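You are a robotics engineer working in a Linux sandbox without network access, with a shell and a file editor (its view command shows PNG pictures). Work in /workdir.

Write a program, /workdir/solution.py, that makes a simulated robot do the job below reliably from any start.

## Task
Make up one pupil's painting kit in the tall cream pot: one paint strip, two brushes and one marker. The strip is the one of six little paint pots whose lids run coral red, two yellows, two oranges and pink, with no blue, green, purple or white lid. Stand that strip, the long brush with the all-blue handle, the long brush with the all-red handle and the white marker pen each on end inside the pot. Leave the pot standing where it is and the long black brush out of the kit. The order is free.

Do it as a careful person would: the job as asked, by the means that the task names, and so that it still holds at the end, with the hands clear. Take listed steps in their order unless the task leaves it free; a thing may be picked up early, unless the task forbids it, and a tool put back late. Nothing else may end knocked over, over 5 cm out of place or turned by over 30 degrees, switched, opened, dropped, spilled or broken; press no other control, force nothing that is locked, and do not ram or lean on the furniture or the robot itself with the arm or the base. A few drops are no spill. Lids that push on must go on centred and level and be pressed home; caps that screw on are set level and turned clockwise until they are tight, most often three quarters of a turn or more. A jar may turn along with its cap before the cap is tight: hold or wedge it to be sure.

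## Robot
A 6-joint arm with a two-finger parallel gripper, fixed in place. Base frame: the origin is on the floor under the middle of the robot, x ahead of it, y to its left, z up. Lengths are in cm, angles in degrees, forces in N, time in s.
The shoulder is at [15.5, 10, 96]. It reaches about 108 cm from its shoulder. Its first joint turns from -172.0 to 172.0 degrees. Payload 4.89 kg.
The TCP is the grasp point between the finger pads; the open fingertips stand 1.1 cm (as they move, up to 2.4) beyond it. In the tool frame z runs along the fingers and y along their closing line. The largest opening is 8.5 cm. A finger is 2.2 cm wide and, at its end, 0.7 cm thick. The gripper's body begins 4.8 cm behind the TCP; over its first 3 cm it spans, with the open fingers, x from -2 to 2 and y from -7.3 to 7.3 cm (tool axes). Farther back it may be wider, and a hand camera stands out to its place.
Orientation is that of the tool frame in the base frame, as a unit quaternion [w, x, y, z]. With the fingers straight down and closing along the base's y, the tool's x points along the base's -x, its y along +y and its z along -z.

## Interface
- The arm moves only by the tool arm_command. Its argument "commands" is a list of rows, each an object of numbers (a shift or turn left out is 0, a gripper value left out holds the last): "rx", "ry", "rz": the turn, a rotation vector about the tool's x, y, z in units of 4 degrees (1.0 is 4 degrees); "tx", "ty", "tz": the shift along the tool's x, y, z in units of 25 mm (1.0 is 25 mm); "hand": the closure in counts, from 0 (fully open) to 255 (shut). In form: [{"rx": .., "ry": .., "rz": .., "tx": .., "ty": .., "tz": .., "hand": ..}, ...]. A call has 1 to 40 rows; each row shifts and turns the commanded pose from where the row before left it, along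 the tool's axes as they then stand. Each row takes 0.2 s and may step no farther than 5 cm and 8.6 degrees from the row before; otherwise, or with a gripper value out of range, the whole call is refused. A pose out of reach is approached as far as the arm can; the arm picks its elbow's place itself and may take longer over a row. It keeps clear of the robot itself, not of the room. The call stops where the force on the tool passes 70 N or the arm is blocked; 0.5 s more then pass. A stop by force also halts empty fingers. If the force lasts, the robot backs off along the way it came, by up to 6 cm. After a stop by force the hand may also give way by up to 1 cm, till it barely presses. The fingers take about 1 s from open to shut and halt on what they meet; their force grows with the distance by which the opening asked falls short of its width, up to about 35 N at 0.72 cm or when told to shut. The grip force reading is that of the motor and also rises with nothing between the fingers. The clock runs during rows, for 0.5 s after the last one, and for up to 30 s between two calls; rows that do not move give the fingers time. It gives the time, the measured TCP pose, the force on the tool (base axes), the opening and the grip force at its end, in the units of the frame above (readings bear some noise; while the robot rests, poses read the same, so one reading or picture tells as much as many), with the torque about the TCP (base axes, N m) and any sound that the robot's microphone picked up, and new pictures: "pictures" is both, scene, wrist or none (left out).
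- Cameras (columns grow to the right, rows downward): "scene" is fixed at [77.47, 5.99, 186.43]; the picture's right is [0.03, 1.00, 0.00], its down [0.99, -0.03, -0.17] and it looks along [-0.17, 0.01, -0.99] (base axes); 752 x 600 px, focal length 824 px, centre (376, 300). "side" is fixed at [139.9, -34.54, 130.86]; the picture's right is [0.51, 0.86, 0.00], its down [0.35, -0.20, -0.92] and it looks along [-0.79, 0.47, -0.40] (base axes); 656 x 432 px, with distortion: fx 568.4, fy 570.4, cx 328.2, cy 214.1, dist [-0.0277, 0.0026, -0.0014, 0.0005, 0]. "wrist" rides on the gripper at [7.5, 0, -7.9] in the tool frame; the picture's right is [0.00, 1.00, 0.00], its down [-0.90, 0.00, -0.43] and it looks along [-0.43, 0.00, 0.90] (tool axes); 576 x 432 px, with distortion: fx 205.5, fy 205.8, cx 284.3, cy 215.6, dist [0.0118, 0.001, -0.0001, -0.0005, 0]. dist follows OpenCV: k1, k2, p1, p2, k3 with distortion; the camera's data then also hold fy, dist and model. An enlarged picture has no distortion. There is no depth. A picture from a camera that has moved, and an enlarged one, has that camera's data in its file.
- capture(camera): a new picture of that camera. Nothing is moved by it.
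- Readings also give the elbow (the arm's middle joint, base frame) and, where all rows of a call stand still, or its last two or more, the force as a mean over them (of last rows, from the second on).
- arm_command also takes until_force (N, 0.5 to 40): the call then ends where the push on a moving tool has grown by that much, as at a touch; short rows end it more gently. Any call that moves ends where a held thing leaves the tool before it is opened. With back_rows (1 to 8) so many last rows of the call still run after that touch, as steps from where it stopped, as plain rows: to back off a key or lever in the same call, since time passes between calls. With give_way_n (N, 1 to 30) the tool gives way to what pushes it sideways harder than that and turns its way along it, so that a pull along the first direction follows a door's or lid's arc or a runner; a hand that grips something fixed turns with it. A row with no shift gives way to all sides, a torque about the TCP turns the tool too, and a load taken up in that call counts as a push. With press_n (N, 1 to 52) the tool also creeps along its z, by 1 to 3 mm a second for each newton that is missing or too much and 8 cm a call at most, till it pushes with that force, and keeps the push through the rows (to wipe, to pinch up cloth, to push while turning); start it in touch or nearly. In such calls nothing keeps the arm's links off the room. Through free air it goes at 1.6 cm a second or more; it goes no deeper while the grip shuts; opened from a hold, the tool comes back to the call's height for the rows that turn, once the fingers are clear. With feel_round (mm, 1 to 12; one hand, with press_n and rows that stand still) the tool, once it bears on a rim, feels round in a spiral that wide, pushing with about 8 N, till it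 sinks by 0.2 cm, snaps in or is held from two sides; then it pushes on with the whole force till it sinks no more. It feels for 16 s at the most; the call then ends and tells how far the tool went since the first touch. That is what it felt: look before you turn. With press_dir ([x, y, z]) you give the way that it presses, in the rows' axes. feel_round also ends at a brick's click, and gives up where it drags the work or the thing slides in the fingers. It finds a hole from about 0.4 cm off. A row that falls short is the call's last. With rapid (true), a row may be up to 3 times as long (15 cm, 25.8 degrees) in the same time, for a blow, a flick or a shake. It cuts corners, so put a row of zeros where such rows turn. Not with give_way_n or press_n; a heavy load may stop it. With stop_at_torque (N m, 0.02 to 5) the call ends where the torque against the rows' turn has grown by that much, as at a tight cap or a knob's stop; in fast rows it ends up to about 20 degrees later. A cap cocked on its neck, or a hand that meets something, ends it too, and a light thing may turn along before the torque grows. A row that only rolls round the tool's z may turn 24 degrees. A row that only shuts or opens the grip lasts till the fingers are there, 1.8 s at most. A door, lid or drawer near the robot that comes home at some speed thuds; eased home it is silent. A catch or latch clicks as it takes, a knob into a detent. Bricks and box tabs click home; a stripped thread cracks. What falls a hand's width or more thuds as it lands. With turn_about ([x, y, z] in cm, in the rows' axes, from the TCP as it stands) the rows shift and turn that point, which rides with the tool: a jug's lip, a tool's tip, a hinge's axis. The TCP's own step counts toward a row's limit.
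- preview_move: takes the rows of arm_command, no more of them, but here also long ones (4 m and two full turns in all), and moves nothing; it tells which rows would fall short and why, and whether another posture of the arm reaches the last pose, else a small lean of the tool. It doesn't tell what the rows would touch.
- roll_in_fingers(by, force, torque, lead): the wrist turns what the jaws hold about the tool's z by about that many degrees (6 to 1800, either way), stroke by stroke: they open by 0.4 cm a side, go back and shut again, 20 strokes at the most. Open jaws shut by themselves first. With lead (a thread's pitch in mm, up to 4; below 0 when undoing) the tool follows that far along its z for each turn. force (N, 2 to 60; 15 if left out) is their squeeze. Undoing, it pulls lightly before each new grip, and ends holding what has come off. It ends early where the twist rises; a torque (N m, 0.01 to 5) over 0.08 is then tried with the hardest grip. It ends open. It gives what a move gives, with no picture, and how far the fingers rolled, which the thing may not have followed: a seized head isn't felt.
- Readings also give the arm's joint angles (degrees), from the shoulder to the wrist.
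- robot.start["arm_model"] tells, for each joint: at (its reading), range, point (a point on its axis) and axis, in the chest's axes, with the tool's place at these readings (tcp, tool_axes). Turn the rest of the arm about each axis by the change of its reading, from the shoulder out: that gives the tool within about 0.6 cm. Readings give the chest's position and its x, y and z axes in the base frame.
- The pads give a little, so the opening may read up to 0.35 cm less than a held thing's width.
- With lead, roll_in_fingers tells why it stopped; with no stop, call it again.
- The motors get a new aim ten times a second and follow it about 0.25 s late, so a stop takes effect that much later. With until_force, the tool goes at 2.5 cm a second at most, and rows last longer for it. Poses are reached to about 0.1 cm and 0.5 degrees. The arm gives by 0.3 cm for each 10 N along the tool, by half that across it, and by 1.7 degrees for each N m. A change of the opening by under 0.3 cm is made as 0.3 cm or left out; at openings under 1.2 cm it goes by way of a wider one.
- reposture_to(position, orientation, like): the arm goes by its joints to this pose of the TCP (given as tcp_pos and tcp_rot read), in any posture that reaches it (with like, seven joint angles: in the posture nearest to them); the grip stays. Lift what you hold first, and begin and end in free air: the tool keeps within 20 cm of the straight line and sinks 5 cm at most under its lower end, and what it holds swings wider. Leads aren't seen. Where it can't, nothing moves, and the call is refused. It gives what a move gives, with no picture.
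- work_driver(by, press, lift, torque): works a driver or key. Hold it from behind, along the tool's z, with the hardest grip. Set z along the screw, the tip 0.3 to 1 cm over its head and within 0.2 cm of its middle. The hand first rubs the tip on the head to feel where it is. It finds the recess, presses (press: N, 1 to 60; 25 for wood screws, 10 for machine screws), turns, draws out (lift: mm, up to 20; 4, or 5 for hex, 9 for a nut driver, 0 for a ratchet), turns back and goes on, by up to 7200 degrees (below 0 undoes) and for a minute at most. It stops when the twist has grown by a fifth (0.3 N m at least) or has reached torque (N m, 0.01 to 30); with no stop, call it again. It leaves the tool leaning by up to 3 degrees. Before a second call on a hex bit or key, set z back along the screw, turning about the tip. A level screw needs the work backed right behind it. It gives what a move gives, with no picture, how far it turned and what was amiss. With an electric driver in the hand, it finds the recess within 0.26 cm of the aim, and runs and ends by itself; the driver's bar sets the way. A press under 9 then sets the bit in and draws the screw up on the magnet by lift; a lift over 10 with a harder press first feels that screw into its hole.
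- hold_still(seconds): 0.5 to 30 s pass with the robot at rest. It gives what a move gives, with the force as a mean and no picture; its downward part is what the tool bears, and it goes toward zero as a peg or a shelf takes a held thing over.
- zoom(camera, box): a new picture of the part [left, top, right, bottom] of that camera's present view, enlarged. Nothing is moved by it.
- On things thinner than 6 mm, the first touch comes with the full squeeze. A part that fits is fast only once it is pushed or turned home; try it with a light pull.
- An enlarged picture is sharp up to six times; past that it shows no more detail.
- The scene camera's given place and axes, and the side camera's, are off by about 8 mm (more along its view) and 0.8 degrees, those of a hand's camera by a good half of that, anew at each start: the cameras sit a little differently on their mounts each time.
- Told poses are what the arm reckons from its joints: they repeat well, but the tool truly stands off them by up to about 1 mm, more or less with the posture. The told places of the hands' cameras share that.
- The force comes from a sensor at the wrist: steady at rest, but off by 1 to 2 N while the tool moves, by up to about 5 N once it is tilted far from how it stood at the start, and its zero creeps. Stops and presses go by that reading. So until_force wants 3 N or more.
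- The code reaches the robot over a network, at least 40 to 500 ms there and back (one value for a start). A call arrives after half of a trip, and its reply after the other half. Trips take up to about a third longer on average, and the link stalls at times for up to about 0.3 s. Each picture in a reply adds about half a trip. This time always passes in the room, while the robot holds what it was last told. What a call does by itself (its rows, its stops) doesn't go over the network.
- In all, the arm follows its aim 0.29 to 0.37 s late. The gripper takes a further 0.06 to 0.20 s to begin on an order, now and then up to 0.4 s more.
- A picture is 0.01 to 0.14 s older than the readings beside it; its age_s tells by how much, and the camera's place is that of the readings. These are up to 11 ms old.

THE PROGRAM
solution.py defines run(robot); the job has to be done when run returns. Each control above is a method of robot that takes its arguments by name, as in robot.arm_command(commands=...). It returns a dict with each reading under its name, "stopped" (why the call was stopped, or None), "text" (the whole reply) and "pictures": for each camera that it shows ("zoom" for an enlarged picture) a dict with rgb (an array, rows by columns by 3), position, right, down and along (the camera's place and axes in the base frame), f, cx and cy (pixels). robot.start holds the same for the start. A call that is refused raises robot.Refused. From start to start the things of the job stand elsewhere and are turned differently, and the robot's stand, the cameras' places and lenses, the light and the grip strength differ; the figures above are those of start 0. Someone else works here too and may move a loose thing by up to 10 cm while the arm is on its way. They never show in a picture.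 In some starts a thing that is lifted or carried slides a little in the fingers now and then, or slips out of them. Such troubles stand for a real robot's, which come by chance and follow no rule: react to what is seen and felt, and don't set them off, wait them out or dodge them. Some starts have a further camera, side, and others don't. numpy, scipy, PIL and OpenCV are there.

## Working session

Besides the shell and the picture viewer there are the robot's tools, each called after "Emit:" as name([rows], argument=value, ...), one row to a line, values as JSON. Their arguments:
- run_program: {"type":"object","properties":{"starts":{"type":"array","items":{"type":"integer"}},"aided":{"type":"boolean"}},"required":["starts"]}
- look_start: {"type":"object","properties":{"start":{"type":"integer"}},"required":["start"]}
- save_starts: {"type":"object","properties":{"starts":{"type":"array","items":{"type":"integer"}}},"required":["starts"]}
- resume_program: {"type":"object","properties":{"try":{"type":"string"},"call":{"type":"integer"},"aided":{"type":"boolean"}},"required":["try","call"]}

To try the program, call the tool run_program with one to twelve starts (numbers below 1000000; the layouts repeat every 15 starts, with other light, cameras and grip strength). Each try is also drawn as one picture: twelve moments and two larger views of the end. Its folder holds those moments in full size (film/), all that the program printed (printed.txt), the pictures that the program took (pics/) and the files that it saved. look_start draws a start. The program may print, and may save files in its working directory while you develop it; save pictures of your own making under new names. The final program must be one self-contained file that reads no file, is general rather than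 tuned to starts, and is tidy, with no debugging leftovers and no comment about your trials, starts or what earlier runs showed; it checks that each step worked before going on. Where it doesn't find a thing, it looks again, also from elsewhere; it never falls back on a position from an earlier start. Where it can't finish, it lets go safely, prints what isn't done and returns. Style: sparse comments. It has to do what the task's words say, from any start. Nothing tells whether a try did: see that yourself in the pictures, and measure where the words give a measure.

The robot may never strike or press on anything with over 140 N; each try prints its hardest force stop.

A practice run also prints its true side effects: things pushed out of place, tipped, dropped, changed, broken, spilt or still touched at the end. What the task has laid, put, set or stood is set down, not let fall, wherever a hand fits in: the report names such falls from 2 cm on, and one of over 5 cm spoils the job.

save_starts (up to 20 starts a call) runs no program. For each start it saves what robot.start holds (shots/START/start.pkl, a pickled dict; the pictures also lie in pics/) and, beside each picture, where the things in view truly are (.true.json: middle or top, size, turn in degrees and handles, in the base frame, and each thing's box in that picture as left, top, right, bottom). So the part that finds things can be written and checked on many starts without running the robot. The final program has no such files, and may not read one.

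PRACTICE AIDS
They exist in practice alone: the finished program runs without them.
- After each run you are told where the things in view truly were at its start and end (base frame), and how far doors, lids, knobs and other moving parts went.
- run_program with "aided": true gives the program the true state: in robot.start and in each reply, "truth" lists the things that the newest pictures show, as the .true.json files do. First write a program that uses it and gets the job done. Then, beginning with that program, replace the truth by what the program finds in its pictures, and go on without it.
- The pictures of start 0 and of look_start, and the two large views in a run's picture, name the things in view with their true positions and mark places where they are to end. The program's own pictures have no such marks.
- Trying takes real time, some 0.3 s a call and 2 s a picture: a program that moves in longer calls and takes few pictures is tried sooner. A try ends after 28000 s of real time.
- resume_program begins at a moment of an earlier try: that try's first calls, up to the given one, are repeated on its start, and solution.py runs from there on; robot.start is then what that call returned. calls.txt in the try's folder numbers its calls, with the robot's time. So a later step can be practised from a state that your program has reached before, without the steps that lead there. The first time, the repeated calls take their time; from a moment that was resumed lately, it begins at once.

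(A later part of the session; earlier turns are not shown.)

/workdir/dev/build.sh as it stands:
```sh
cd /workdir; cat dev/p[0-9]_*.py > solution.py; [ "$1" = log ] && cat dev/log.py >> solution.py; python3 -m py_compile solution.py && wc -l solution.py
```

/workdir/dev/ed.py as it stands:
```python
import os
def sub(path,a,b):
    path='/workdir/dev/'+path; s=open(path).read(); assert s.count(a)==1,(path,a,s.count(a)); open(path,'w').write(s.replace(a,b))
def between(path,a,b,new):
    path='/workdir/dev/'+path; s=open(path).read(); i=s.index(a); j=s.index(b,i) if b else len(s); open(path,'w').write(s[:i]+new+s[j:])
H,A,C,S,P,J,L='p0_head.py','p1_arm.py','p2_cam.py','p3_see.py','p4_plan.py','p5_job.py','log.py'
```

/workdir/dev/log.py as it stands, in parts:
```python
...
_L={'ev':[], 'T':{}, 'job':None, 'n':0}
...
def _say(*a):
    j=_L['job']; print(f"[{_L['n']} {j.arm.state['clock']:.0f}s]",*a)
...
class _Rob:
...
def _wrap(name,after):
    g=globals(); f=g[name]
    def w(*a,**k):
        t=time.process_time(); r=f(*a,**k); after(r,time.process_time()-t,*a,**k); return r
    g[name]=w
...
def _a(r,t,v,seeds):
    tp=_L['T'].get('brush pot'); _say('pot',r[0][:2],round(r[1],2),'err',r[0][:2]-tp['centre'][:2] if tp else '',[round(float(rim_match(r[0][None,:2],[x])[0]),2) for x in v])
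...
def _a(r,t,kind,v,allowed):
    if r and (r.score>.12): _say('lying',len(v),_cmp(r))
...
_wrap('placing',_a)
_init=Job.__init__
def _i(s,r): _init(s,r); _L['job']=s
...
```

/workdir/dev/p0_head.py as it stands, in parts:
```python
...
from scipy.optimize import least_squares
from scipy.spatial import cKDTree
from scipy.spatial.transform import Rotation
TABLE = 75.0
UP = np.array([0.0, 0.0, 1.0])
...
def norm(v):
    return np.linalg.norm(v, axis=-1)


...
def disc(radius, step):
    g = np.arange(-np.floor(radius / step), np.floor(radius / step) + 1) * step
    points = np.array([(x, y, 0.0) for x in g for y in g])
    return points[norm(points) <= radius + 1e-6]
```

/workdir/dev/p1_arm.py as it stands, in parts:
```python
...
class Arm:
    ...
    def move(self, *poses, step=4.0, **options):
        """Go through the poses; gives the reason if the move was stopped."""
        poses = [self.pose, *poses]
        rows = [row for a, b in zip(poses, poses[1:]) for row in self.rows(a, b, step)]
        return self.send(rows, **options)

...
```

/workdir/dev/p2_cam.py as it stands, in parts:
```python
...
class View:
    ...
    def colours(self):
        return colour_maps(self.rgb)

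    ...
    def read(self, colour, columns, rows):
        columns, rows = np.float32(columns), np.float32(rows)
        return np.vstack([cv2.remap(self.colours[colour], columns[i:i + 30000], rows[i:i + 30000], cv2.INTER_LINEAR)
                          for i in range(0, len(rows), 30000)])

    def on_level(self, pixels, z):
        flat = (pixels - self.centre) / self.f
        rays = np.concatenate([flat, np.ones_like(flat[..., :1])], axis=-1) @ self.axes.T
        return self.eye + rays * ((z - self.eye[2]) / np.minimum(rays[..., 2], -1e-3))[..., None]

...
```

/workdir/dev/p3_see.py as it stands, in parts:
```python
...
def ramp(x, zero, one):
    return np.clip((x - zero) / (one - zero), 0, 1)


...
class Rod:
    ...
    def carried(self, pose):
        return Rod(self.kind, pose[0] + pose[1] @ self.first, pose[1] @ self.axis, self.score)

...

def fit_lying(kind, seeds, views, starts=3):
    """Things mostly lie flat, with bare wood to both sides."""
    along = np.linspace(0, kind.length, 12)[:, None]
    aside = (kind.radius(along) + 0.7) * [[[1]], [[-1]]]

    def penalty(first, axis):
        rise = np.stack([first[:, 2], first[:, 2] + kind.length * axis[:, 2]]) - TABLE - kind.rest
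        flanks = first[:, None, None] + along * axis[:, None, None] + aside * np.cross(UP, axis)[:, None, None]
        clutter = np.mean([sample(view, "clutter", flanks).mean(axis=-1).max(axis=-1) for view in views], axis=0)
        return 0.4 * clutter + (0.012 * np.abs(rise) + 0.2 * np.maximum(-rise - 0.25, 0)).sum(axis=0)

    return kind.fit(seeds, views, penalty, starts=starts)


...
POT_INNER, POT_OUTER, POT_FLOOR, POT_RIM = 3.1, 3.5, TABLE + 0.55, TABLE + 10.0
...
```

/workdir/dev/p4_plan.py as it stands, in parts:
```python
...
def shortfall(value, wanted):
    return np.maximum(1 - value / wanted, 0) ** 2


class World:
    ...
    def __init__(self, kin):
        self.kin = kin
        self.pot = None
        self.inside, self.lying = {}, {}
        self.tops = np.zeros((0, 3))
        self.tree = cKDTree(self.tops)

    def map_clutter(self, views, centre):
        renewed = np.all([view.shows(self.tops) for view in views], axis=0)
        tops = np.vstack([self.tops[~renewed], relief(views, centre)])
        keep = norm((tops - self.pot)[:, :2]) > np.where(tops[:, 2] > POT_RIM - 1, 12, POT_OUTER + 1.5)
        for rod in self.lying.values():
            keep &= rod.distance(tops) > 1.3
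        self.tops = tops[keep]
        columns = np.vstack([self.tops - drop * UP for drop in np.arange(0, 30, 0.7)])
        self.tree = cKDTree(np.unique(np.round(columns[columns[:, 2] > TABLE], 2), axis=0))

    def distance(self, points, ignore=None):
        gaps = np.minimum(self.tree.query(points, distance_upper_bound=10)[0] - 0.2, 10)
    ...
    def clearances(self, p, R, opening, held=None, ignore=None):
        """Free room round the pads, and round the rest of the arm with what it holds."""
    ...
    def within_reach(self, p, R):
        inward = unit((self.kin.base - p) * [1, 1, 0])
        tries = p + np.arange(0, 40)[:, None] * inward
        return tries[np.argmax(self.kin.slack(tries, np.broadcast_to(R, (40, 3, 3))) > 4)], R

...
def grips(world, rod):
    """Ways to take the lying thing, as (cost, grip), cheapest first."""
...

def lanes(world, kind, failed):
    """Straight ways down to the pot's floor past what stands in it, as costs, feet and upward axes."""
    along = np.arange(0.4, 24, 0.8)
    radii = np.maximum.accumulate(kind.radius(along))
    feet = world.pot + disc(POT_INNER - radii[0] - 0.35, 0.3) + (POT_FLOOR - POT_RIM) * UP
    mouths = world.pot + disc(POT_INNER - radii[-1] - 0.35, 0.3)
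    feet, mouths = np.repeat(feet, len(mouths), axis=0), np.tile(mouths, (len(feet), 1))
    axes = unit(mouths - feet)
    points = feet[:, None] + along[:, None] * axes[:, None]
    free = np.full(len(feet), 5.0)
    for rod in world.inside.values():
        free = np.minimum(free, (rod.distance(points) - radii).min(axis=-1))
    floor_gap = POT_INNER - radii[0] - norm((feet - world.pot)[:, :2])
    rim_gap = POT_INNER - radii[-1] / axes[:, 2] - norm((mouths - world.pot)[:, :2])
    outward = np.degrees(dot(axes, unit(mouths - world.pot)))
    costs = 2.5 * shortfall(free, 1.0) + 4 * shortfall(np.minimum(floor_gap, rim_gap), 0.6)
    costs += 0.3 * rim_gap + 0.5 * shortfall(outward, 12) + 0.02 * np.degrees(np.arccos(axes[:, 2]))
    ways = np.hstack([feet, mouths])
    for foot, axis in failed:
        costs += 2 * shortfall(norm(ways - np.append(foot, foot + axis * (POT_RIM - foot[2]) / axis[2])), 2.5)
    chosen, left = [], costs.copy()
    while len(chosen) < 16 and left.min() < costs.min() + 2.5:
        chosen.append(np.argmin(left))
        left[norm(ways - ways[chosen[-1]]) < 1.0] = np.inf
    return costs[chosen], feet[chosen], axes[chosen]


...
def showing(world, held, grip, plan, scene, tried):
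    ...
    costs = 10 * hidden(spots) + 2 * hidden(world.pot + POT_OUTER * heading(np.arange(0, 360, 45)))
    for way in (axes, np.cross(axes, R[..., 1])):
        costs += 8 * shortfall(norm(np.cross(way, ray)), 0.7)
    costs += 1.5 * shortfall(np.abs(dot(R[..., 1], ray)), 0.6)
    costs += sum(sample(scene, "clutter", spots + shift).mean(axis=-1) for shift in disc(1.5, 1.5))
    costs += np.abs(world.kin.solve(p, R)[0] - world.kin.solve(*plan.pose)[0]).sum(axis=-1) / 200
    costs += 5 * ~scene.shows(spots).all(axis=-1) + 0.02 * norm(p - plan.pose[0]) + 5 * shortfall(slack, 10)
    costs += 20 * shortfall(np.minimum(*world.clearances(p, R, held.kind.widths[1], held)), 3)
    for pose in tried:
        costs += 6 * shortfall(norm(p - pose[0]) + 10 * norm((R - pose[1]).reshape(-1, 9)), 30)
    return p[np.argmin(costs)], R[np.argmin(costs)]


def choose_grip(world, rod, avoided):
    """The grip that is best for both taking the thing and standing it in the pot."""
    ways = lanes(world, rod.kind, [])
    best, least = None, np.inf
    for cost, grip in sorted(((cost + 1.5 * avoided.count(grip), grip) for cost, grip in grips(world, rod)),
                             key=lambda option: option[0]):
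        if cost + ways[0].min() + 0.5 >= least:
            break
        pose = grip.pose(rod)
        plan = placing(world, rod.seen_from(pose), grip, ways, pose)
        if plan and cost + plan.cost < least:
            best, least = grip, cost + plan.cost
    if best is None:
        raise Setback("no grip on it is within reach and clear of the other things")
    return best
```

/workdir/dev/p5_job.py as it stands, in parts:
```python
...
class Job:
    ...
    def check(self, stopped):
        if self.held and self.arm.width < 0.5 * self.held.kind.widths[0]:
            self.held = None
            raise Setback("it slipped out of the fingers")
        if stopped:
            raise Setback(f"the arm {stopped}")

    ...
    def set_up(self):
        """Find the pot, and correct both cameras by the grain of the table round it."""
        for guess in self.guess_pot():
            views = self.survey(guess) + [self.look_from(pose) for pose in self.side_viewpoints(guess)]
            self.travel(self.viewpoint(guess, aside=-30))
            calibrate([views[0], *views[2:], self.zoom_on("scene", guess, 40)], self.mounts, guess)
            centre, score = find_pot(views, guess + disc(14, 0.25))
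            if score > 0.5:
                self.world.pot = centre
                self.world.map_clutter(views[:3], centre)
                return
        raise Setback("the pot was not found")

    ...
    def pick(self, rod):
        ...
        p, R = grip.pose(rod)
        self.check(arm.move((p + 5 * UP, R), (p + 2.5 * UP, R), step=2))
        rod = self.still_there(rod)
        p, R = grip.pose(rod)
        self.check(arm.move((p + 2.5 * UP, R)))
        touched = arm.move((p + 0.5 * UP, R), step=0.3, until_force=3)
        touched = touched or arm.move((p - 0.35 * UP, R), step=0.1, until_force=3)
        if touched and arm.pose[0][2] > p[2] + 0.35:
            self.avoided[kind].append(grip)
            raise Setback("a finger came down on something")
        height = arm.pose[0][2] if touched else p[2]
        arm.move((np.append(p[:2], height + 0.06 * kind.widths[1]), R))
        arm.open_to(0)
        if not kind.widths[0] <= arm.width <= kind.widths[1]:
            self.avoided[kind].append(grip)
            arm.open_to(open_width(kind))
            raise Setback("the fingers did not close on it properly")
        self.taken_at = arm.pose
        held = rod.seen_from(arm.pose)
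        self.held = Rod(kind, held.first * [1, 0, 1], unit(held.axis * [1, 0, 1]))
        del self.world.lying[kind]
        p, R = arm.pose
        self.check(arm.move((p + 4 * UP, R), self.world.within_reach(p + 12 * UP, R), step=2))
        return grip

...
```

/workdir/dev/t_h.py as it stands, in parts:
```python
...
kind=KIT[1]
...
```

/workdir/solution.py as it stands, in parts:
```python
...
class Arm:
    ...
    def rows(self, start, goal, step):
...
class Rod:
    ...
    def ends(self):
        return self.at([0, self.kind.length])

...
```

```bash
cd /workdir/dev; python3 - <<'EOF'
from ed import *
sub(H,'from scipy.spatial import cKDTree','from scipy.spatial import ConvexHull, cKDTree')
sub(S,'''        return 0.4 * clutter + (0.012 * np.abs(rise) + 0.2 * np.maximum(-rise - 0.25, 0)).sum(axis=0)
''','''        off_table = 0.012 * np.abs(rise) + 0.04 * ramp(rise, 0.2, 0.6) + 0.2 * np.maximum(-rise - 0.25, 0)
        return 0.4 * clutter + off_table.sum(axis=0)
''')
sub(S,'''def fit_lying(''','''def bare_wood(view):
    wood = cv2.morphologyEx(np.uint8(view.colours["clutter"] < 0.3), cv2.MORPH_OPEN, np.ones((9, 9)))
    return view.on_level(4 * np.argwhere(wood[::4, ::4])[:, ::-1], TABLE)


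def fit_lying(''')
sub(P,'''        self.tree = cKDTree(self.tops)

''','''        self.tree = cKDTree(self.tops)
        self.corners, self.edges = np.zeros((0, 3)), None

    def map_table(self, views):
        points = np.vstack([self.corners, self.pot + disc(POT_OUTER, 2), *map(bare_wood, views)])
        outline = ConvexHull(points[:, :2])
        self.corners, self.edges = points[outline.vertices], outline.equations

    def inset(self, points):
        """How far inside the table's edge the points are, seen from above."""
        return -(points[..., :2] @ self.edges[:, :2].T + self.edges[:, 2]).max(axis=-1)

''')
sub(P,'''    def map_clutter(self, views, centre):
''','''    def map_clutter(self, views, centre):
        self.map_table(views)
''')
sub(P,'''def lanes(''','''def lifting(world, held, pose):
    """A way up for the held thing that leans away from the table's edge and from what stands near."""
    p, R = pose
    shifts = disc(16, 2)
    start, goals = p + 1.5 * UP, p + shifts + 12 * UP
    costs = np.maximum(15 - world.inset(goals[:, None] + held.ends @ R.T).min(axis=-1), 0) + 0.4 * norm(shifts)
    turns = np.broadcast_to(R, (len(goals), 3, 3))
    for share in np.linspace(0.1, 1, 10):
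        spots = start + share * (goals - start)
        room = np.minimum(*world.clearances(spots, turns, held.kind.widths[1], held))
        slack = world.kin.slack(spots, turns)
        costs += 20 * shortfall(room, 1.5) + 2 * shortfall(slack, 4) + 100 * (slack < 0)
    return (start, R), (goals[np.argmin(costs)], R)


def lanes(''')
sub(P,'''    for pose in tried:
''','''    costs += 3 * shortfall(world.inset(spots).min(axis=-1), 22)
    for pose in tried:
''')
between(P,'def choose_grip','        if cost + ways[0]','''def choose_grip(world, rod, avoided):
    """The grip that is best for both taking the thing and standing it in the pot; it shuns places that failed."""
    ways = lanes(world, rod.kind, [])
    options = [(cost + sum(2 * shortfall(norm(grip.pose(rod)[0] - p), 4) for p in avoided), grip)
               for cost, grip in grips(world, rod)]
    best, least = None, np.inf
    for cost, grip in sorted(options, key=lambda option: option[0]):
''')
s=open(J).read(); assert s.count('self.avoided[kind].append(grip)')==2
open(J,'w').write(s.replace('self.avoided[kind].append(grip)','self.avoided[kind].append(p)'))
sub(J,'''        p, R = arm.pose
        self.check(arm.move((p + 4 * UP, R), self.world.within_reach(p + 12 * UP, R), step=2))
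        return grip''','''        self.check(arm.move(*lifting(self.world, self.held, arm.pose), step=2))
        return grip''')
sub(J,'''                self.world.map_clutter(views[:3], centre)
''','''                self.world.map_table([self.first_views["scene"]])
                self.world.map_clutter(views[:3], centre)
''')
sub(L,'''_init=Job''','''def _a(r,t,w,held,pose):
    p,R=pose; sh=np.linspace(0.1,1,10)[:,None]; sp=r[0][0]+sh*(r[1][0]-r[0][0])
    _say('lift',r[1][0]-p,'inset',w.inset(held.carried(pose).ends),w.inset(held.carried(r[1]).ends),'room',np.minimum(*w.clearances(sp,np.broadcast_to(R,(10,3,3)),held.kind.widths[1],held)).round(1),f'{t:.1f}s')
_wrap('lifting',_a)
_init=Job''')
EOF
python3 t_h.py | sed -n 2,10p; cd ..; sh dev/build.sh log
```

```text
[[ 42.8  -13.28  76.  ]
 [ 51.19 -27.26  75.78]] 0.7327676107203668
[[ 42.78 -13.27  76.  ]
 [ 51.17 -27.25  75.82]] 0.7328100271641766
[[ 42.56 -13.19  75.98]
 [ 51.65 -26.72  75.76]] 0.7482280241652292
[[ 42.56 -13.19  75.99]
 [ 51.65 -26.72  75.76]] 0.747997295991315
(0, 0) 0.736; (1.2, 0) 0.761; (1.6, 1.6) 0.712; (0, 1.2) 0.727; (-0.3, 0) 0.729; 
1379 solution.py
```

Emit:
run_program(starts=[1005,1012,17,26,13,14], aided=true)

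```text
start 1005: the program ran to its end; ended at 358 s after 188 calls; force stops 0; side effects: none; picture: runs/020_start1005/film.png
truly, at the start (base frame, cm): warm paint strip middle [64.1, -19.0, 75.8], turned -65.0 degrees; brush pot middle [66.7, 13.4, 80.0], turned 99.0 degrees; blue round brush middle [85.2, 31.5, 75.5], turned -130.0 degrees; red round brush middle [82.2, 34.2, 75.5], turned -130.0 degrees; white marker pen middle [74.0, -11.1, 75.7], turned -118.0 degrees; coral paint lid middle [61.1, -12.6, 76.7], turned to -0.0 degrees (shut 0.0, open 150.0); lemon paint lid middle [62.3, -15.2, 76.7], turned to -0.0 degrees (shut 0.0, open 150.0); yellow paint lid middle [63.5, -17.8, 76.7], turned to -0.0 degrees (shut 0.0, open 150.0); amber paint lid middle [64.7, -20.3, 76.7], turned to -0.0 degrees (shut 0.0, open 150.0); orange paint lid middle [65.9, -22.9, 76.7], turned to -0.0 degrees (shut 0.0, open 150.0); pink paint lid middle [67.1, -25.5, 76.7], turned to -0.0 degrees (shut 0.0, open 150.0)
truly, at the end (base frame, cm): warm paint strip middle [65.4, 14.3, 83.4], turned 109.0 degrees; brush pot middle [66.7, 13.4, 80.0], turned 99.0 degrees; blue round brush middle [65.8, 11.1, 84.9], turned -129.0 degrees; red round brush middle [68.3, 15.6, 85.0], turned 89.0 degrees; white marker pen middle [66.5, 15.3, 82.6], turned -78.0 degrees; pink paint lid middle [64.3, 15.3, 90.4], turned to -0.0 degrees (shut 0.0, open 150.0); orange paint lid middle [64.6, 14.6, 87.7], turned to -0.0 degrees (shut 0.0, open 150.0); amber paint lid middle [64.8, 13.9, 84.9], turned to -0.0 degrees (shut 0.0, open 150.0); yellow paint lid middle [65.1, 13.1, 82.2], turned to 0.0 degrees (shut 0.0, open 150.0); lemon paint lid middle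 [65.3, 12.4, 79.5], turned to -0.0 degrees (shut 0.0, open 150.0); coral paint lid middle [65.6, 11.7, 76.7], turned to -0.0 degrees (shut 0.0, open 150.0); leaf canvas block middle [90.5, 11.3, 75.8], turned -47.0 degrees; sponge middle [60.8, 28.3, 76.6]; black round brush middle [79.1, 37.0, 75.5], turned -130.0 degrees
truly, parts that move: coral paint lid turns from 0 (shut) to 150 (open) degrees: -0 at the start, -0 to -0 on the way, -0 at the end; lemon paint lid turns from 0 (shut) to 150 (open) degrees: -0 at the start, -0 to -0 on the way, -0 at the end; yellow paint lid turns from 0 (shut) to 150 (open) degrees: -0 at the start, -0 to -0 on the way, 0 at the end; amber paint lid turns from 0 (shut) to 150 (open) degrees: -0 at the start, -0 to -0 on the way, -0 at the end; orange paint lid turns from 0 (shut) to 150 (open) degrees: -0 at the start, -0 to -0 on the way, -0 at the end; pink paint lid turns from 0 (shut) to 150 (open) degrees: -0 at the start, -0 to -0 on the way, -0 at the end; ink pad lid turns from 0 (shut) to 175 (open) degrees: 175 at the start, 175 to 175 on the way, 175 at the end
the kit stands in the pot
 cpu 84

start 1012: the program ran to its end; ended at 362 s after 175 calls; force stops 0; side effects: none; picture: runs/020_start1012/film.png
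truly, at the start (base frame, cm): warm paint strip middle [76.2, -13.5, 75.8], turned -169.0 degrees; brush pot middle [78.6, 3.5, 80.0], turned 110.0 degrees; blue round brush middle [82.9, 30.0, 75.5], turned 43.0 degrees; red round brush middle [75.6, 33.9, 75.5], turned 38.0 degrees; white marker pen middle [63.9, -13.7, 75.7], turned -140.0 degrees; pink paint lid middle [69.2, -14.8, 76.7], turned to -0.0 degrees (shut 0.0, open 150.0); orange paint lid middle [72.0, -14.2, 76.7], turned to -0.0 degrees (shut 0.0, open 150.0); amber paint lid middle [74.8, -13.7, 76.7], turned to -0.0 degrees (shut 0.0, open 150.0)
truly, at the end (base frame, cm): warm paint strip middle [79.7, 4.6, 83.2], turned -105.0 degrees; brush pot middle [78.6, 3.5, 80.0], turned 110.0 degrees; blue round brush middle [78.5, 0.9, 85.0], turned -71.0 degrees; red round brush middle [77.9, 2.2, 85.7], turned -26.0 degrees; white marker pen middle [78.0, 5.3, 82.6], turned -63.0 degrees; coral paint lid middle [80.6, 6.3, 90.1], turned to -0.0 degrees (shut 0.0, open 150.0); lemon paint lid middle [80.4, 5.3, 87.5], turned to -0.0 degrees (shut 0.0, open 150.0); yellow paint lid middle [80.1, 4.2, 84.8], turned to -0.0 degrees (shut 0.0, open 150.0); amber paint lid middle [79.8, 3.2, 82.2], turned to -0.0 degrees (shut 0.0, open 150.0); orange paint lid middle [79.6, 2.2, 79.6], turned to -0.0 degrees (shut 0.0, open 150.0); green jar lid middle [96.2, -7.1, 80.6], turned 0.0 degrees; pink paint lid middle [79.3, 1.2, 77.0], turned to -0.0 degrees (shut 0.0, open 150.0); green paint jar middle [96.2, -7.1, 78.0], turned 0.0 degrees; yellow jar lid middle [104.1, -0.8, 80.6], turned 9.0 degrees; leaf canvas block middle [87.0, 14.8, 75.8], turned -47.0 degrees; yellow paint jar middle [104.1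, -0.8, 78.0], turned 9.0 degrees
truly, parts that move: pink paint lid turns from 0 (shut) to 150 (open) degrees: -0 at the start, -0 to -0 on the way, -0 at the end; orange paint lid turns from 0 (shut) to 150 (open) degrees: -0 at the start, -0 to -0 on the way, -0 at the end; amber paint lid turns from 0 (shut) to 150 (open) degrees: -0 at the start, -0 to -0 on the way, -0 at the end; coral paint lid turns from 0 (shut) to 150 (open) degrees: -0 at the start, -0 to -0 on the way, -0 at the end; lemon paint lid turns from 0 (shut) to 150 (open) degrees: -0 at the start, -0 to 0.3 on the way, -0 at the end; yellow paint lid turns from 0 (shut) to 150 (open) degrees: -0 at the start, -0 to -0 on the way, -0 at the end; ink pad lid turns from 0 (shut) to 175 (open) degrees: 175 at the start, 175 to 175 on the way, 175 at the end
the kit stands in the pot
 cpu 83

start 17: the program ran to its end; ended at 346 s after 176 calls; force stops 0; side effects: none; picture: runs/020_start17/film.png
truly, at the start (base frame, cm): warm paint strip middle [63.4, -21.7, 75.8], turned -73.0 degrees; brush pot middle [64.0, 12.0, 80.0], turned 101.0 degrees; blue round brush middle [81.7, 28.0, 75.5], turned -130.0 degrees; red round brush middle [70.2, 36.0, 75.5], turned -146.0 degrees; white marker pen middle [87.3, -32.3, 75.7], turned -31.0 degrees; coral paint lid middle [61.3, -14.9, 76.7], turned to -0.0 degrees (shut 0.0, open 150.0); sponge middle [57.3, 24.8, 76.6]; lemon paint lid middle [62.1, -17.6, 76.7], turned to -0.0 degrees (shut 0.0, open 150.0); yellow paint lid middle [63.0, -20.4, 76.7], turned to -0.0 degrees (shut 0.0, open 150.0)
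truly, at the end (base frame, cm): warm paint strip middle [62.9, 10.5, 83.5], turned -90.0 degrees; brush pot middle [64.0, 12.0, 80.0], turned 101.0 degrees; blue round brush middle [65.8, 9.9, 85.1], turned -78.0 degrees; red round brush middle [66.4, 10.4, 85.5], turned -84.0 degrees; white marker pen middle [64.6, 10.4, 82.5], turned 88.0 degrees; pink paint lid middle [63.2, 9.4, 90.5], turned to -0.0 degrees (shut 0.0, open 150.0); orange paint lid middle [63.2, 10.1, 87.8], turned to -0.0 degrees (shut 0.0, open 150.0); amber paint lid middle [63.2, 10.9, 85.1], turned to -0.0 degrees (shut 0.0, open 150.0); yellow paint lid middle [63.2, 11.7, 82.3], turned to -0.0 degrees (shut 0.0, open 150.0); lemon paint lid middle [63.2, 12.4, 79.6], turned to -0.0 degrees (shut 0.0, open 150.0); coral paint lid middle [63.3, 13.2, 76.9], turned to -0.0 degrees (shut 0.0, open 150.0); sponge middle [57.3, 24.8, 76.6]; leaf canvas block middle [87.0, 7.8, 75.8], turned -47.0 degrees; black round brush middle [75.6, 33.5, 75.5], turned -130.0 degrees; rubber stamp middle [61.5, 37.5, 78.9], turned -45.0 degrees
truly, parts that move: coral paint lid turns from 0 (shut) to 150 (open) degrees: -0 at the start, -0 to -0 on the way, -0 at the end; lemon paint lid turns from 0 (shut) to 150 (open) degrees: -0 at the start, -0 to -0 on the way, -0 at the end; yellow paint lid turns from 0 (shut) to 150 (open) degrees: -0 at the start, -0 to -0 on the way, -0 at the end; ink pad lid turns from 0 (shut) to 175 (open) degrees: 175 at the start, 175 to 175 on the way, 175 at the end; amber paint lid turns from 0 (shut) to 150 (open) degrees: -0 at the start, -0 to -0 on the way, -0 at the end; orange paint lid turns from 0 (shut) to 150 (open) degrees: -0 at the start, -0 to -0 on the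 way, -0 at the end; pink paint lid turns from 0 (shut) to 150 (open) degrees: -0 at the start, -0 to -0 on the way, -0 at the end
the kit stands in the pot
 cpu 80

start 26: the program ran to its end; ended at 366 s after 178 calls; force stops 0; side effects: none; picture: runs/020_start26/film.png
truly, at the start (base frame, cm): warm paint strip middle [47.3, -3.5, 75.8], turned 58.0 degrees; brush pot middle [64.3, 16.3, 80.0], turned -37.0 degrees; blue round brush middle [81.7, 27.9, 75.5], turned -130.0 degrees; red round brush middle [78.6, 30.7, 75.5], turned -130.0 degrees; white marker pen middle [85.5, -36.4, 75.7], turned 59.0 degrees; sponge middle [57.3, 24.7, 76.6]; index card middle [48.8, 36.1, 75.1], turned -135.0 degrees; pink paint lid middle [51.1, 2.5, 76.7], turned to -0.0 degrees (shut 0.0, open 150.0); orange paint lid middle [49.6, 0.1, 76.7], turned to -0.0 degrees (shut 0.0, open 150.0); rubber stamp middle [61.5, 37.5, 78.9], turned -45.0 degrees; amber paint lid middle [48.1, -2.3, 76.7], turned to -0.0 degrees (shut 0.0, open 150.0); yellow paint lid middle [46.6, -4.7, 76.7], turned to -0.0 degrees (shut 0.0, open 150.0); lemon paint lid middle [45.1, -7.1, 76.7], turned to -0.0 degrees (shut 0.0, open 150.0); coral paint lid middle [43.6, -9.5, 76.7], turned to -0.0 degrees (shut 0.0, open 150.0)
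truly, at the end (base frame, cm): warm paint strip middle [62.7, 16.4, 83.4], turned 21.0 degrees; brush pot middle [64.3, 16.3, 80.0], turned -37.0 degrees; blue round brush middle [63.3, 15.3, 85.8], turned -159.0 degrees; red round brush middle [66.7, 17.5, 84.9], turned 59.0 degrees; white marker pen middle [63.5, 14.5, 82.6], turned 57.0 degrees; coral paint lid middle [61.2, 16.6, 90.4], turned to -0.0 degrees (shut 0.0, open 150.0); lemon paint lid middle [61.9, 16.8, 87.7], turned to -0.0 degrees (shut 0.0, open 150.0); yellow paint lid middle [62.6, 17.1, 84.9], turned to -0.0 degrees (shut 0.0, open 150.0); amber paint lid middle [63.3, 17.4, 82.2], turned to -0.0 degrees (shut 0.0, open 150.0); orange paint lid middle [64.0, 17.7, 79.5], turned to -0.0 degrees (shut 0.0, open 150.0); pink paint lid middle [64.7, 17.9, 76.8], turned to -0.0 degrees (shut 0.0, open 150.0); sponge middle [57.3, 24.7, 76.6]; leaf canvas block middle [87.0, 7.8, 75.8], turned -47.0 degrees; black round brush middle [75.6, 33.5, 75.5], turned -130.0 degrees; rubber stamp middle [61.5, 37.5, 78.9], turned -45.0 degrees
truly, parts that move: pink paint lid turns from 0 (shut) to 150 (open) degrees: -0 at the start, -0 to -0 on the way, -0 at the end; orange paint lid turns from 0 (shut) to 150 (open) degrees: -0 at the start, -0 to -0 on the way, -0 at the end; amber paint lid turns from 0 (shut) to 150 (open) degrees: -0 at the start, -0 to -0 on the way, -0 at the end; yellow paint lid turns from 0 (shut) to 150 (open) degrees: -0 at the start, -0 to -0 on the way, -0 at the end; lemon paint lid turns from 0 (shut) to 150 (open) degrees: -0 at the start, -0 to -0 on the way, -0 at the end; coral paint lid turns from 0 (shut) to 150 (open) degrees: -0 at the start, -0 to 0.1 on the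 way, -0 at the end; ink pad lid turns from 0 (shut) to 175 (open) degrees: 175 at the start, 175 to 175 on the way, 175 at the end
the kit stands in the pot
 cpu 82

start 13: the program ran to its end; ended at 419 s after 188 calls; force stops 0; side effects: none; picture: runs/020_start13/film.png
truly, at the start (base frame, cm): warm paint strip middle [75.3, -13.1, 75.8], turned 85.0 degrees; brush pot middle [66.8, 6.6, 80.0], turned 41.0 degrees; blue round brush middle [78.1, 31.5, 75.5], turned -130.0 degrees; red round brush middle [71.6, 43.6, 75.5], turned 36.0 degrees; white marker pen middle [70.8, -32.6, 75.7], turned -74.0 degrees; index card middle [45.3, 39.6, 75.1], turned -135.0 degrees; rubber stamp middle [58.0, 41.0, 78.9], turned -45.0 degrees; sponge middle [53.7, 28.3, 76.6]; ink pad middle [57.9, 53.8, 75.7], turned -135.0 degrees; ink pad lid middle [63.2, 48.5, 75.9], turned to 175.0 degrees (shut 0.0, open 175.0); black round brush middle [72.1, 37.0, 75.5], turned -130.0 degrees; craft dryer plug middle [67.9, 65.8, 82.5], turned 45.0 degrees
truly, at the end (base frame, cm): warm paint strip middle [65.0, 6.7, 83.4], turned 133.0 degrees; brush pot middle [66.8, 6.6, 80.0], turned 41.0 degrees; blue round brush middle [67.1, 4.0, 84.9], turned -100.0 degrees; red round brush middle [68.0, 4.2, 85.0], turned -98.0 degrees; white marker pen middle [66.6, 8.4, 82.6], turned -86.0 degrees; pink paint lid middle [63.8, 7.2, 90.5], turned to -0.0 degrees (shut 0.0, open 150.0); orange paint lid middle [64.4, 6.7, 87.7], turned to -0.0 degrees (shut 0.0, open 150.0); amber paint lid middle [64.9, 6.1, 85.0], turned to -0.0 degrees (shut 0.0, open 150.0); yellow paint lid middle [65.4, 5.5, 82.3], turned to -0.0 degrees (shut 0.0, open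 150.0); lemon paint lid middle [65.9, 5.0, 79.6], turned to -0.0 degrees (shut 0.0, open 150.0); coral paint lid middle [66.5, 4.4, 76.8], turned to -0.0 degrees (shut 0.0, open 150.0); leaf canvas block middle [83.4, 11.3, 75.8], turned -47.0 degrees; green jar lid middle [92.6, -10.6, 80.6], turned 0.0 degrees; green paint jar middle [92.6, -10.6, 78.0], turned 0.0 degrees; yellow jar lid middle [100.6, -4.4, 80.6], turned 9.0 degrees
truly, parts that move: ink pad lid turns from 0 (shut) to 175 (open) degrees: 175 at the start, 175 to 175 on the way, 175 at the end; pink paint lid turns from 0 (shut) to 150 (open) degrees: -0 at the start, -0 to -0 on the way, -0 at the end; orange paint lid turns from 0 (shut) to 150 (open) degrees: -0 at the start, -0 to 0.3 on the way, -0 at the end; amber paint lid turns from 0 (shut) to 150 (open) degrees: -0 at the start, -0 to -0 on the way, -0 at the end; yellow paint lid turns from 0 (shut) to 150 (open) degrees: -0 at the start, -0 to -0 on the way, -0 at the end; lemon paint lid turns from 0 (shut) to 150 (open) degrees: -0 at the start, -0 to -0 on the way, -0 at the end; coral paint lid turns from 0 (shut) to 150 (open) degrees: -0 at the start, -0 to -0 on the way, -0 at the end; dryer switch slides from 0 (shut) to 14 (open) mm: 0 at the start, 0 to 0 on the way, 0 at the end
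the kit stands in the pot
 cpu 82

start 14: the program ran to its end; ended at 323 s after 178 calls; force stops 0; side effects: none; picture: runs/020_start14/film.png
truly, at the start (base frame, cm): warm paint strip middle [84.5, -8.0, 75.8], turned -163.0 degrees; brush pot middle [74.5, 8.4, 80.0], turned 3.0 degrees; blue round brush middle [87.8, 28.7, 75.5], turned 45.0 degrees; red round brush middle [82.2, 34.2, 75.5], turned -130.0 degrees; white marker pen middle [78.9, -32.2, 75.7], turned -22.0 degrees
truly, at the end (base frame, cm): warm paint strip middle [72.9, 7.7, 83.5], turned -121.0 degrees; brush pot middle [74.5, 8.4, 80.0], turned 3.0 degrees; blue round brush middle [75.4, 5.9, 84.9], turned -89.0 degrees; red round brush middle [76.1, 6.1, 85.1], turned -94.0 degrees; white marker pen middle [74.3, 6.4, 82.6], turned 66.0 degrees; pink paint lid middle [72.2, 7.1, 90.6], turned to -0.0 degrees (shut 0.0, open 150.0); orange paint lid middle [72.5, 7.7, 87.8], turned to -0.0 degrees (shut 0.0, open 150.0); amber paint lid middle [72.9, 8.3, 85.1], turned to -0.0 degrees (shut 0.0, open 150.0); yellow paint lid middle [73.2, 8.9, 82.3], turned to -0.0 degrees (shut 0.0, open 150.0); lemon paint lid middle [73.6, 9.5, 79.6], turned to -0.0 degrees (shut 0.0, open 150.0); coral paint lid middle [73.9, 10.1, 76.8], turned to -0.0 degrees (shut 0.0, open 150.0); leaf canvas block middle [90.5, 11.3, 75.8], turned -47.0 degrees; green jar lid middle [99.7, -10.6, 80.6], turned 0.0 degrees; green paint jar middle [99.7, -10.6, 78.0], turned 0.0 degrees; yellow jar lid middle [107.6, -4.4, 80.6], turned 9.0 degrees; yellow paint jar middle [107.6, -4.4, 78.0], turned 9.0 degrees
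truly, parts that move: lemon paint lid turns from 0 (shut) to 150 (open) degrees: -0 at the start, -0 to -0 on the way, -0 at the end; coral paint lid turns from 0 (shut) to 150 (open) degrees: -0 at the start, -0 to -0 on the way, -0 at the end; yellow paint lid turns from 0 (shut) to 150 (open) degrees: -0 at the start, -0 to -0 on the way, -0 at the end; amber paint lid turns from 0 (shut) to 150 (open) degrees: -0 at the start, -0 to -0 on the way, -0 at the end; orange paint lid turns from 0 (shut) to 150 (open) degrees: -0 at the start, -0 to -0 on the way, -0 at the end; pink paint lid turns from 0 (shut) to 150 (open) degrees: -0 at the start, -0 to -0 on the way, -0 at the end; ink pad lid turns from 0 (shut) to 175 (open) degrees: 175 at the start, 175 to 175 on the way, 175 at the end
the kit stands in the pot
 cpu 80
```

```bash
cd /workdir; for s in 1005 1012 17 26 13 14; do echo == $s; grep -h " lift " runs/020_start$s/log.txt | cut -c1-150; done
```

```text
== 1005
[33 70s] lift [ 4.  4. 12.] inset [ 9.68 23.1 ] [15.34 28.76] room [2.5 3.5 3.5 3.5 3.5 3.5 3.5 3.5 3.5 3.5] 0.1s
[73 138s] lift [10. 10. 12.] inset [6.83 0.93] [20.97 15.07] room [2.1 3.1 3.5 3.5 3.5 3.5 3.5 3.5 3.5 3.5] 0.1s
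[124 228s] lift [ 0.  0. 12.] inset [24.9 38.9] [24.9 38.9] room [2.3 3.3 3.5 3.5 3.5 3.5 3.5 3.5 3.5 3.5] 0.6s
[164 308s] lift [ 0.  0. 12.] inset [26.88 34.67] [26.88 34.67] room [2.4 3.5 3.5 3.5 3.5 3.5 3.5 3.5 3.5 3.5] 0.5s
== 1012
[31 67s] lift [12.  8. 12.] inset [ 0.39 14.32] [14.53 28.46] room [2.5 2.8 2.9 3.5 3.5 3.3 3.1 2.7 2.4 2.7] 0.2s
[71 147s] lift [ 2.  6. 12.] inset [22.85  9.4 ] [28.51 15.06] room [2.1 3.2 3.5 3.5 3.5 3.5 3.5 3.5 3.5 3.5] 0.3s
[112 231s] lift [-2.  0. 12.] inset [41.49 23.25] [40.08 25.12] room [2.5 3.5 3.5 3.5 3.5 3.5 3.5 3.5 3.5 3.5] 0.7s
[152 312s] lift [ 0.  0. 12.] inset [33.1 28.7] [33.1 28.7] room [2.4 3.5 3.5 3.5 3.5 3.5 3.5 3.5 3.5 3.5] 0.4s
== 17
[31 65s] lift [ 0.  0. 12.] inset [14.21 17.52] [14.21 17.52] room [2.3 3.4 3.5 3.5 3.5 3.5 3.5 3.5 3.5 3.5] 0.1s
[72 143s] lift [ 8. 10. 12.] inset [10.3   2.57] [23.03 15.3 ] room [2.1 3.1 3.5 3.5 3.5 3.5 3.5 3.5 3.5 3.5] 0.2s
[113 224s] lift [ 0.  0. 12.] inset [25.03 38.73] [25.03 38.73] room [2.4 3.3 3.5 3.5 3.5 3.5 3.5 3.5 3.5 3.5] 0.5s
[153 303s] lift [ 0.  0. 12.] inset [26.07 22.08] [26.07 22.08] room [2.2 2.6 3.2 3.5 3.5 3.5 3.5 3.5 3.5 3.5] 0.6s
== 26
[31 66s] lift [ 6.  8. 12.] inset [ 4.69 18.29] [14.6  28.19] room [2.5 3.5 3.5 3.5 3.5 3.5 3.5 3.5 3.5 3.5] 0.1s
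[72 144s] lift [ 8. 12. 12.] inset [ 0.19 16.04] [14.34 30.19] room [2.1 3.2 3.5 3.5 3.5 3.5 3.5 2.8 2.1 2.1] 0.2s
[113 226s] lift [ 0.  0. 12.] inset [25.57 38.94] [25.57 38.94] room [2.4 2.9 3.5 3.5 3.5 3.5 3.5 3.5 3.5 3.5] 0.6s
[153 305s] lift [ 0.  0. 12.] inset [27.12 34.69] [27.12 34.69] room [2.4 3.4 3.5 3.5 3.5 3.5 3.5 3.5 3.5 3.5] 0.5s
== 13
[31 74s] lift [10. 10. 12.] inset [0.46 7.18] [14.6  21.33] room [2.3 3.3 3.5 3.5 3.5 3.5 3.5 3.5 3.5 3.5] 0.2s
[74 168s] lift [ 0.  0. 12.] inset [14.64 27.11] [14.64 27.11] room [2.1 3.2 3.5 3.5 3.5 3.5 3.5 3.5 3.5 3.5] 0.3s
[125 281s] lift [ 0.  0. 12.] inset [29.12 38.59] [29.12 38.59] room [2.3 3.2 3.5 3.5 3.5 3.5 3.5 3.5 3.5 3.5] 0.5s
[165 368s] lift [ 0.  0. 12.] inset [23.01 26.18] [23.01 26.18] room [2.3 3.4 3.5 3.5 3.5 3.5 3.5 3.5 3.5 3.5] 0.6s
== 14
[31 62s] lift [ 4.  2. 12.] inset [7.5  2.15] [11.73  6.38] room [2.5 3.5 3.5 3.5 3.5 3.5 3.5 3.5 3.5 3.5] 0.1s
[71 130s] lift [ 0.  0. 12.] inset [33.09 18.88] [33.09 18.88] room [2.2 3.2 3.5 3.5 3.5 3.5 3.5 3.5 3.5 3.5] 0.2s
[112 196s] lift [ 0.  0. 12.] inset [41.78 26.46] [41.78 26.46] room [2.4 3.2 3.5 3.5 3.5 3.5 3.5 3.5 3.5 3.5] 0.7s
[155 286s] lift [ 0.  0. 12.] inset [30.86 34.8 ] [30.86 34.8 ] room [2.4 3.5 3.5 3.5 3.5 3.5 3.5 3.5 3.5 3.5] 0.4s
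```

```bash
cd /workdir; cat > dev/hook2.py <<'EOF'

# ======== dev: let each thing fall once, somewhere on its way ========
_send=Arm.send
_left={}
def _s(arm,rows,**o):
    j=_L['job']
    if j is not None and j.held is not None and 'tx' in rows[0]:
        k=j.held.kind
        if k not in _left:
            rng=np.random.default_rng(int(abs(arm.pose[0][0])*1000)); _left[k]=int(rng.integers(4,20))
        n=_left[k]
        if 0<=n<len(rows):
            _left[k]=-1
            if n: _send(arm,rows[:n],**o)
            _say('HOOK drop',k.name,'at',j.held.carried(arm.pose).ends.ravel())
            _send(arm,[{'hand':int(np.interp(arm.width+0.5,[0,.8,2.9,8.5],[255,230,170,0]))}]); _send(arm,[{'tx':0}]*3); _send(arm,[{'hand':255}])
            return _send(arm,rows[n:],**o)
        if n>=0: _left[k]=n-len(rows)
    return _send(arm,rows,**o)
Arm.send=_s
EOF
sh dev/build.sh log; cat dev/hook2.py >> solution.py; python3 -m py_compile solution.py
```

```text
1379 solution.py
```

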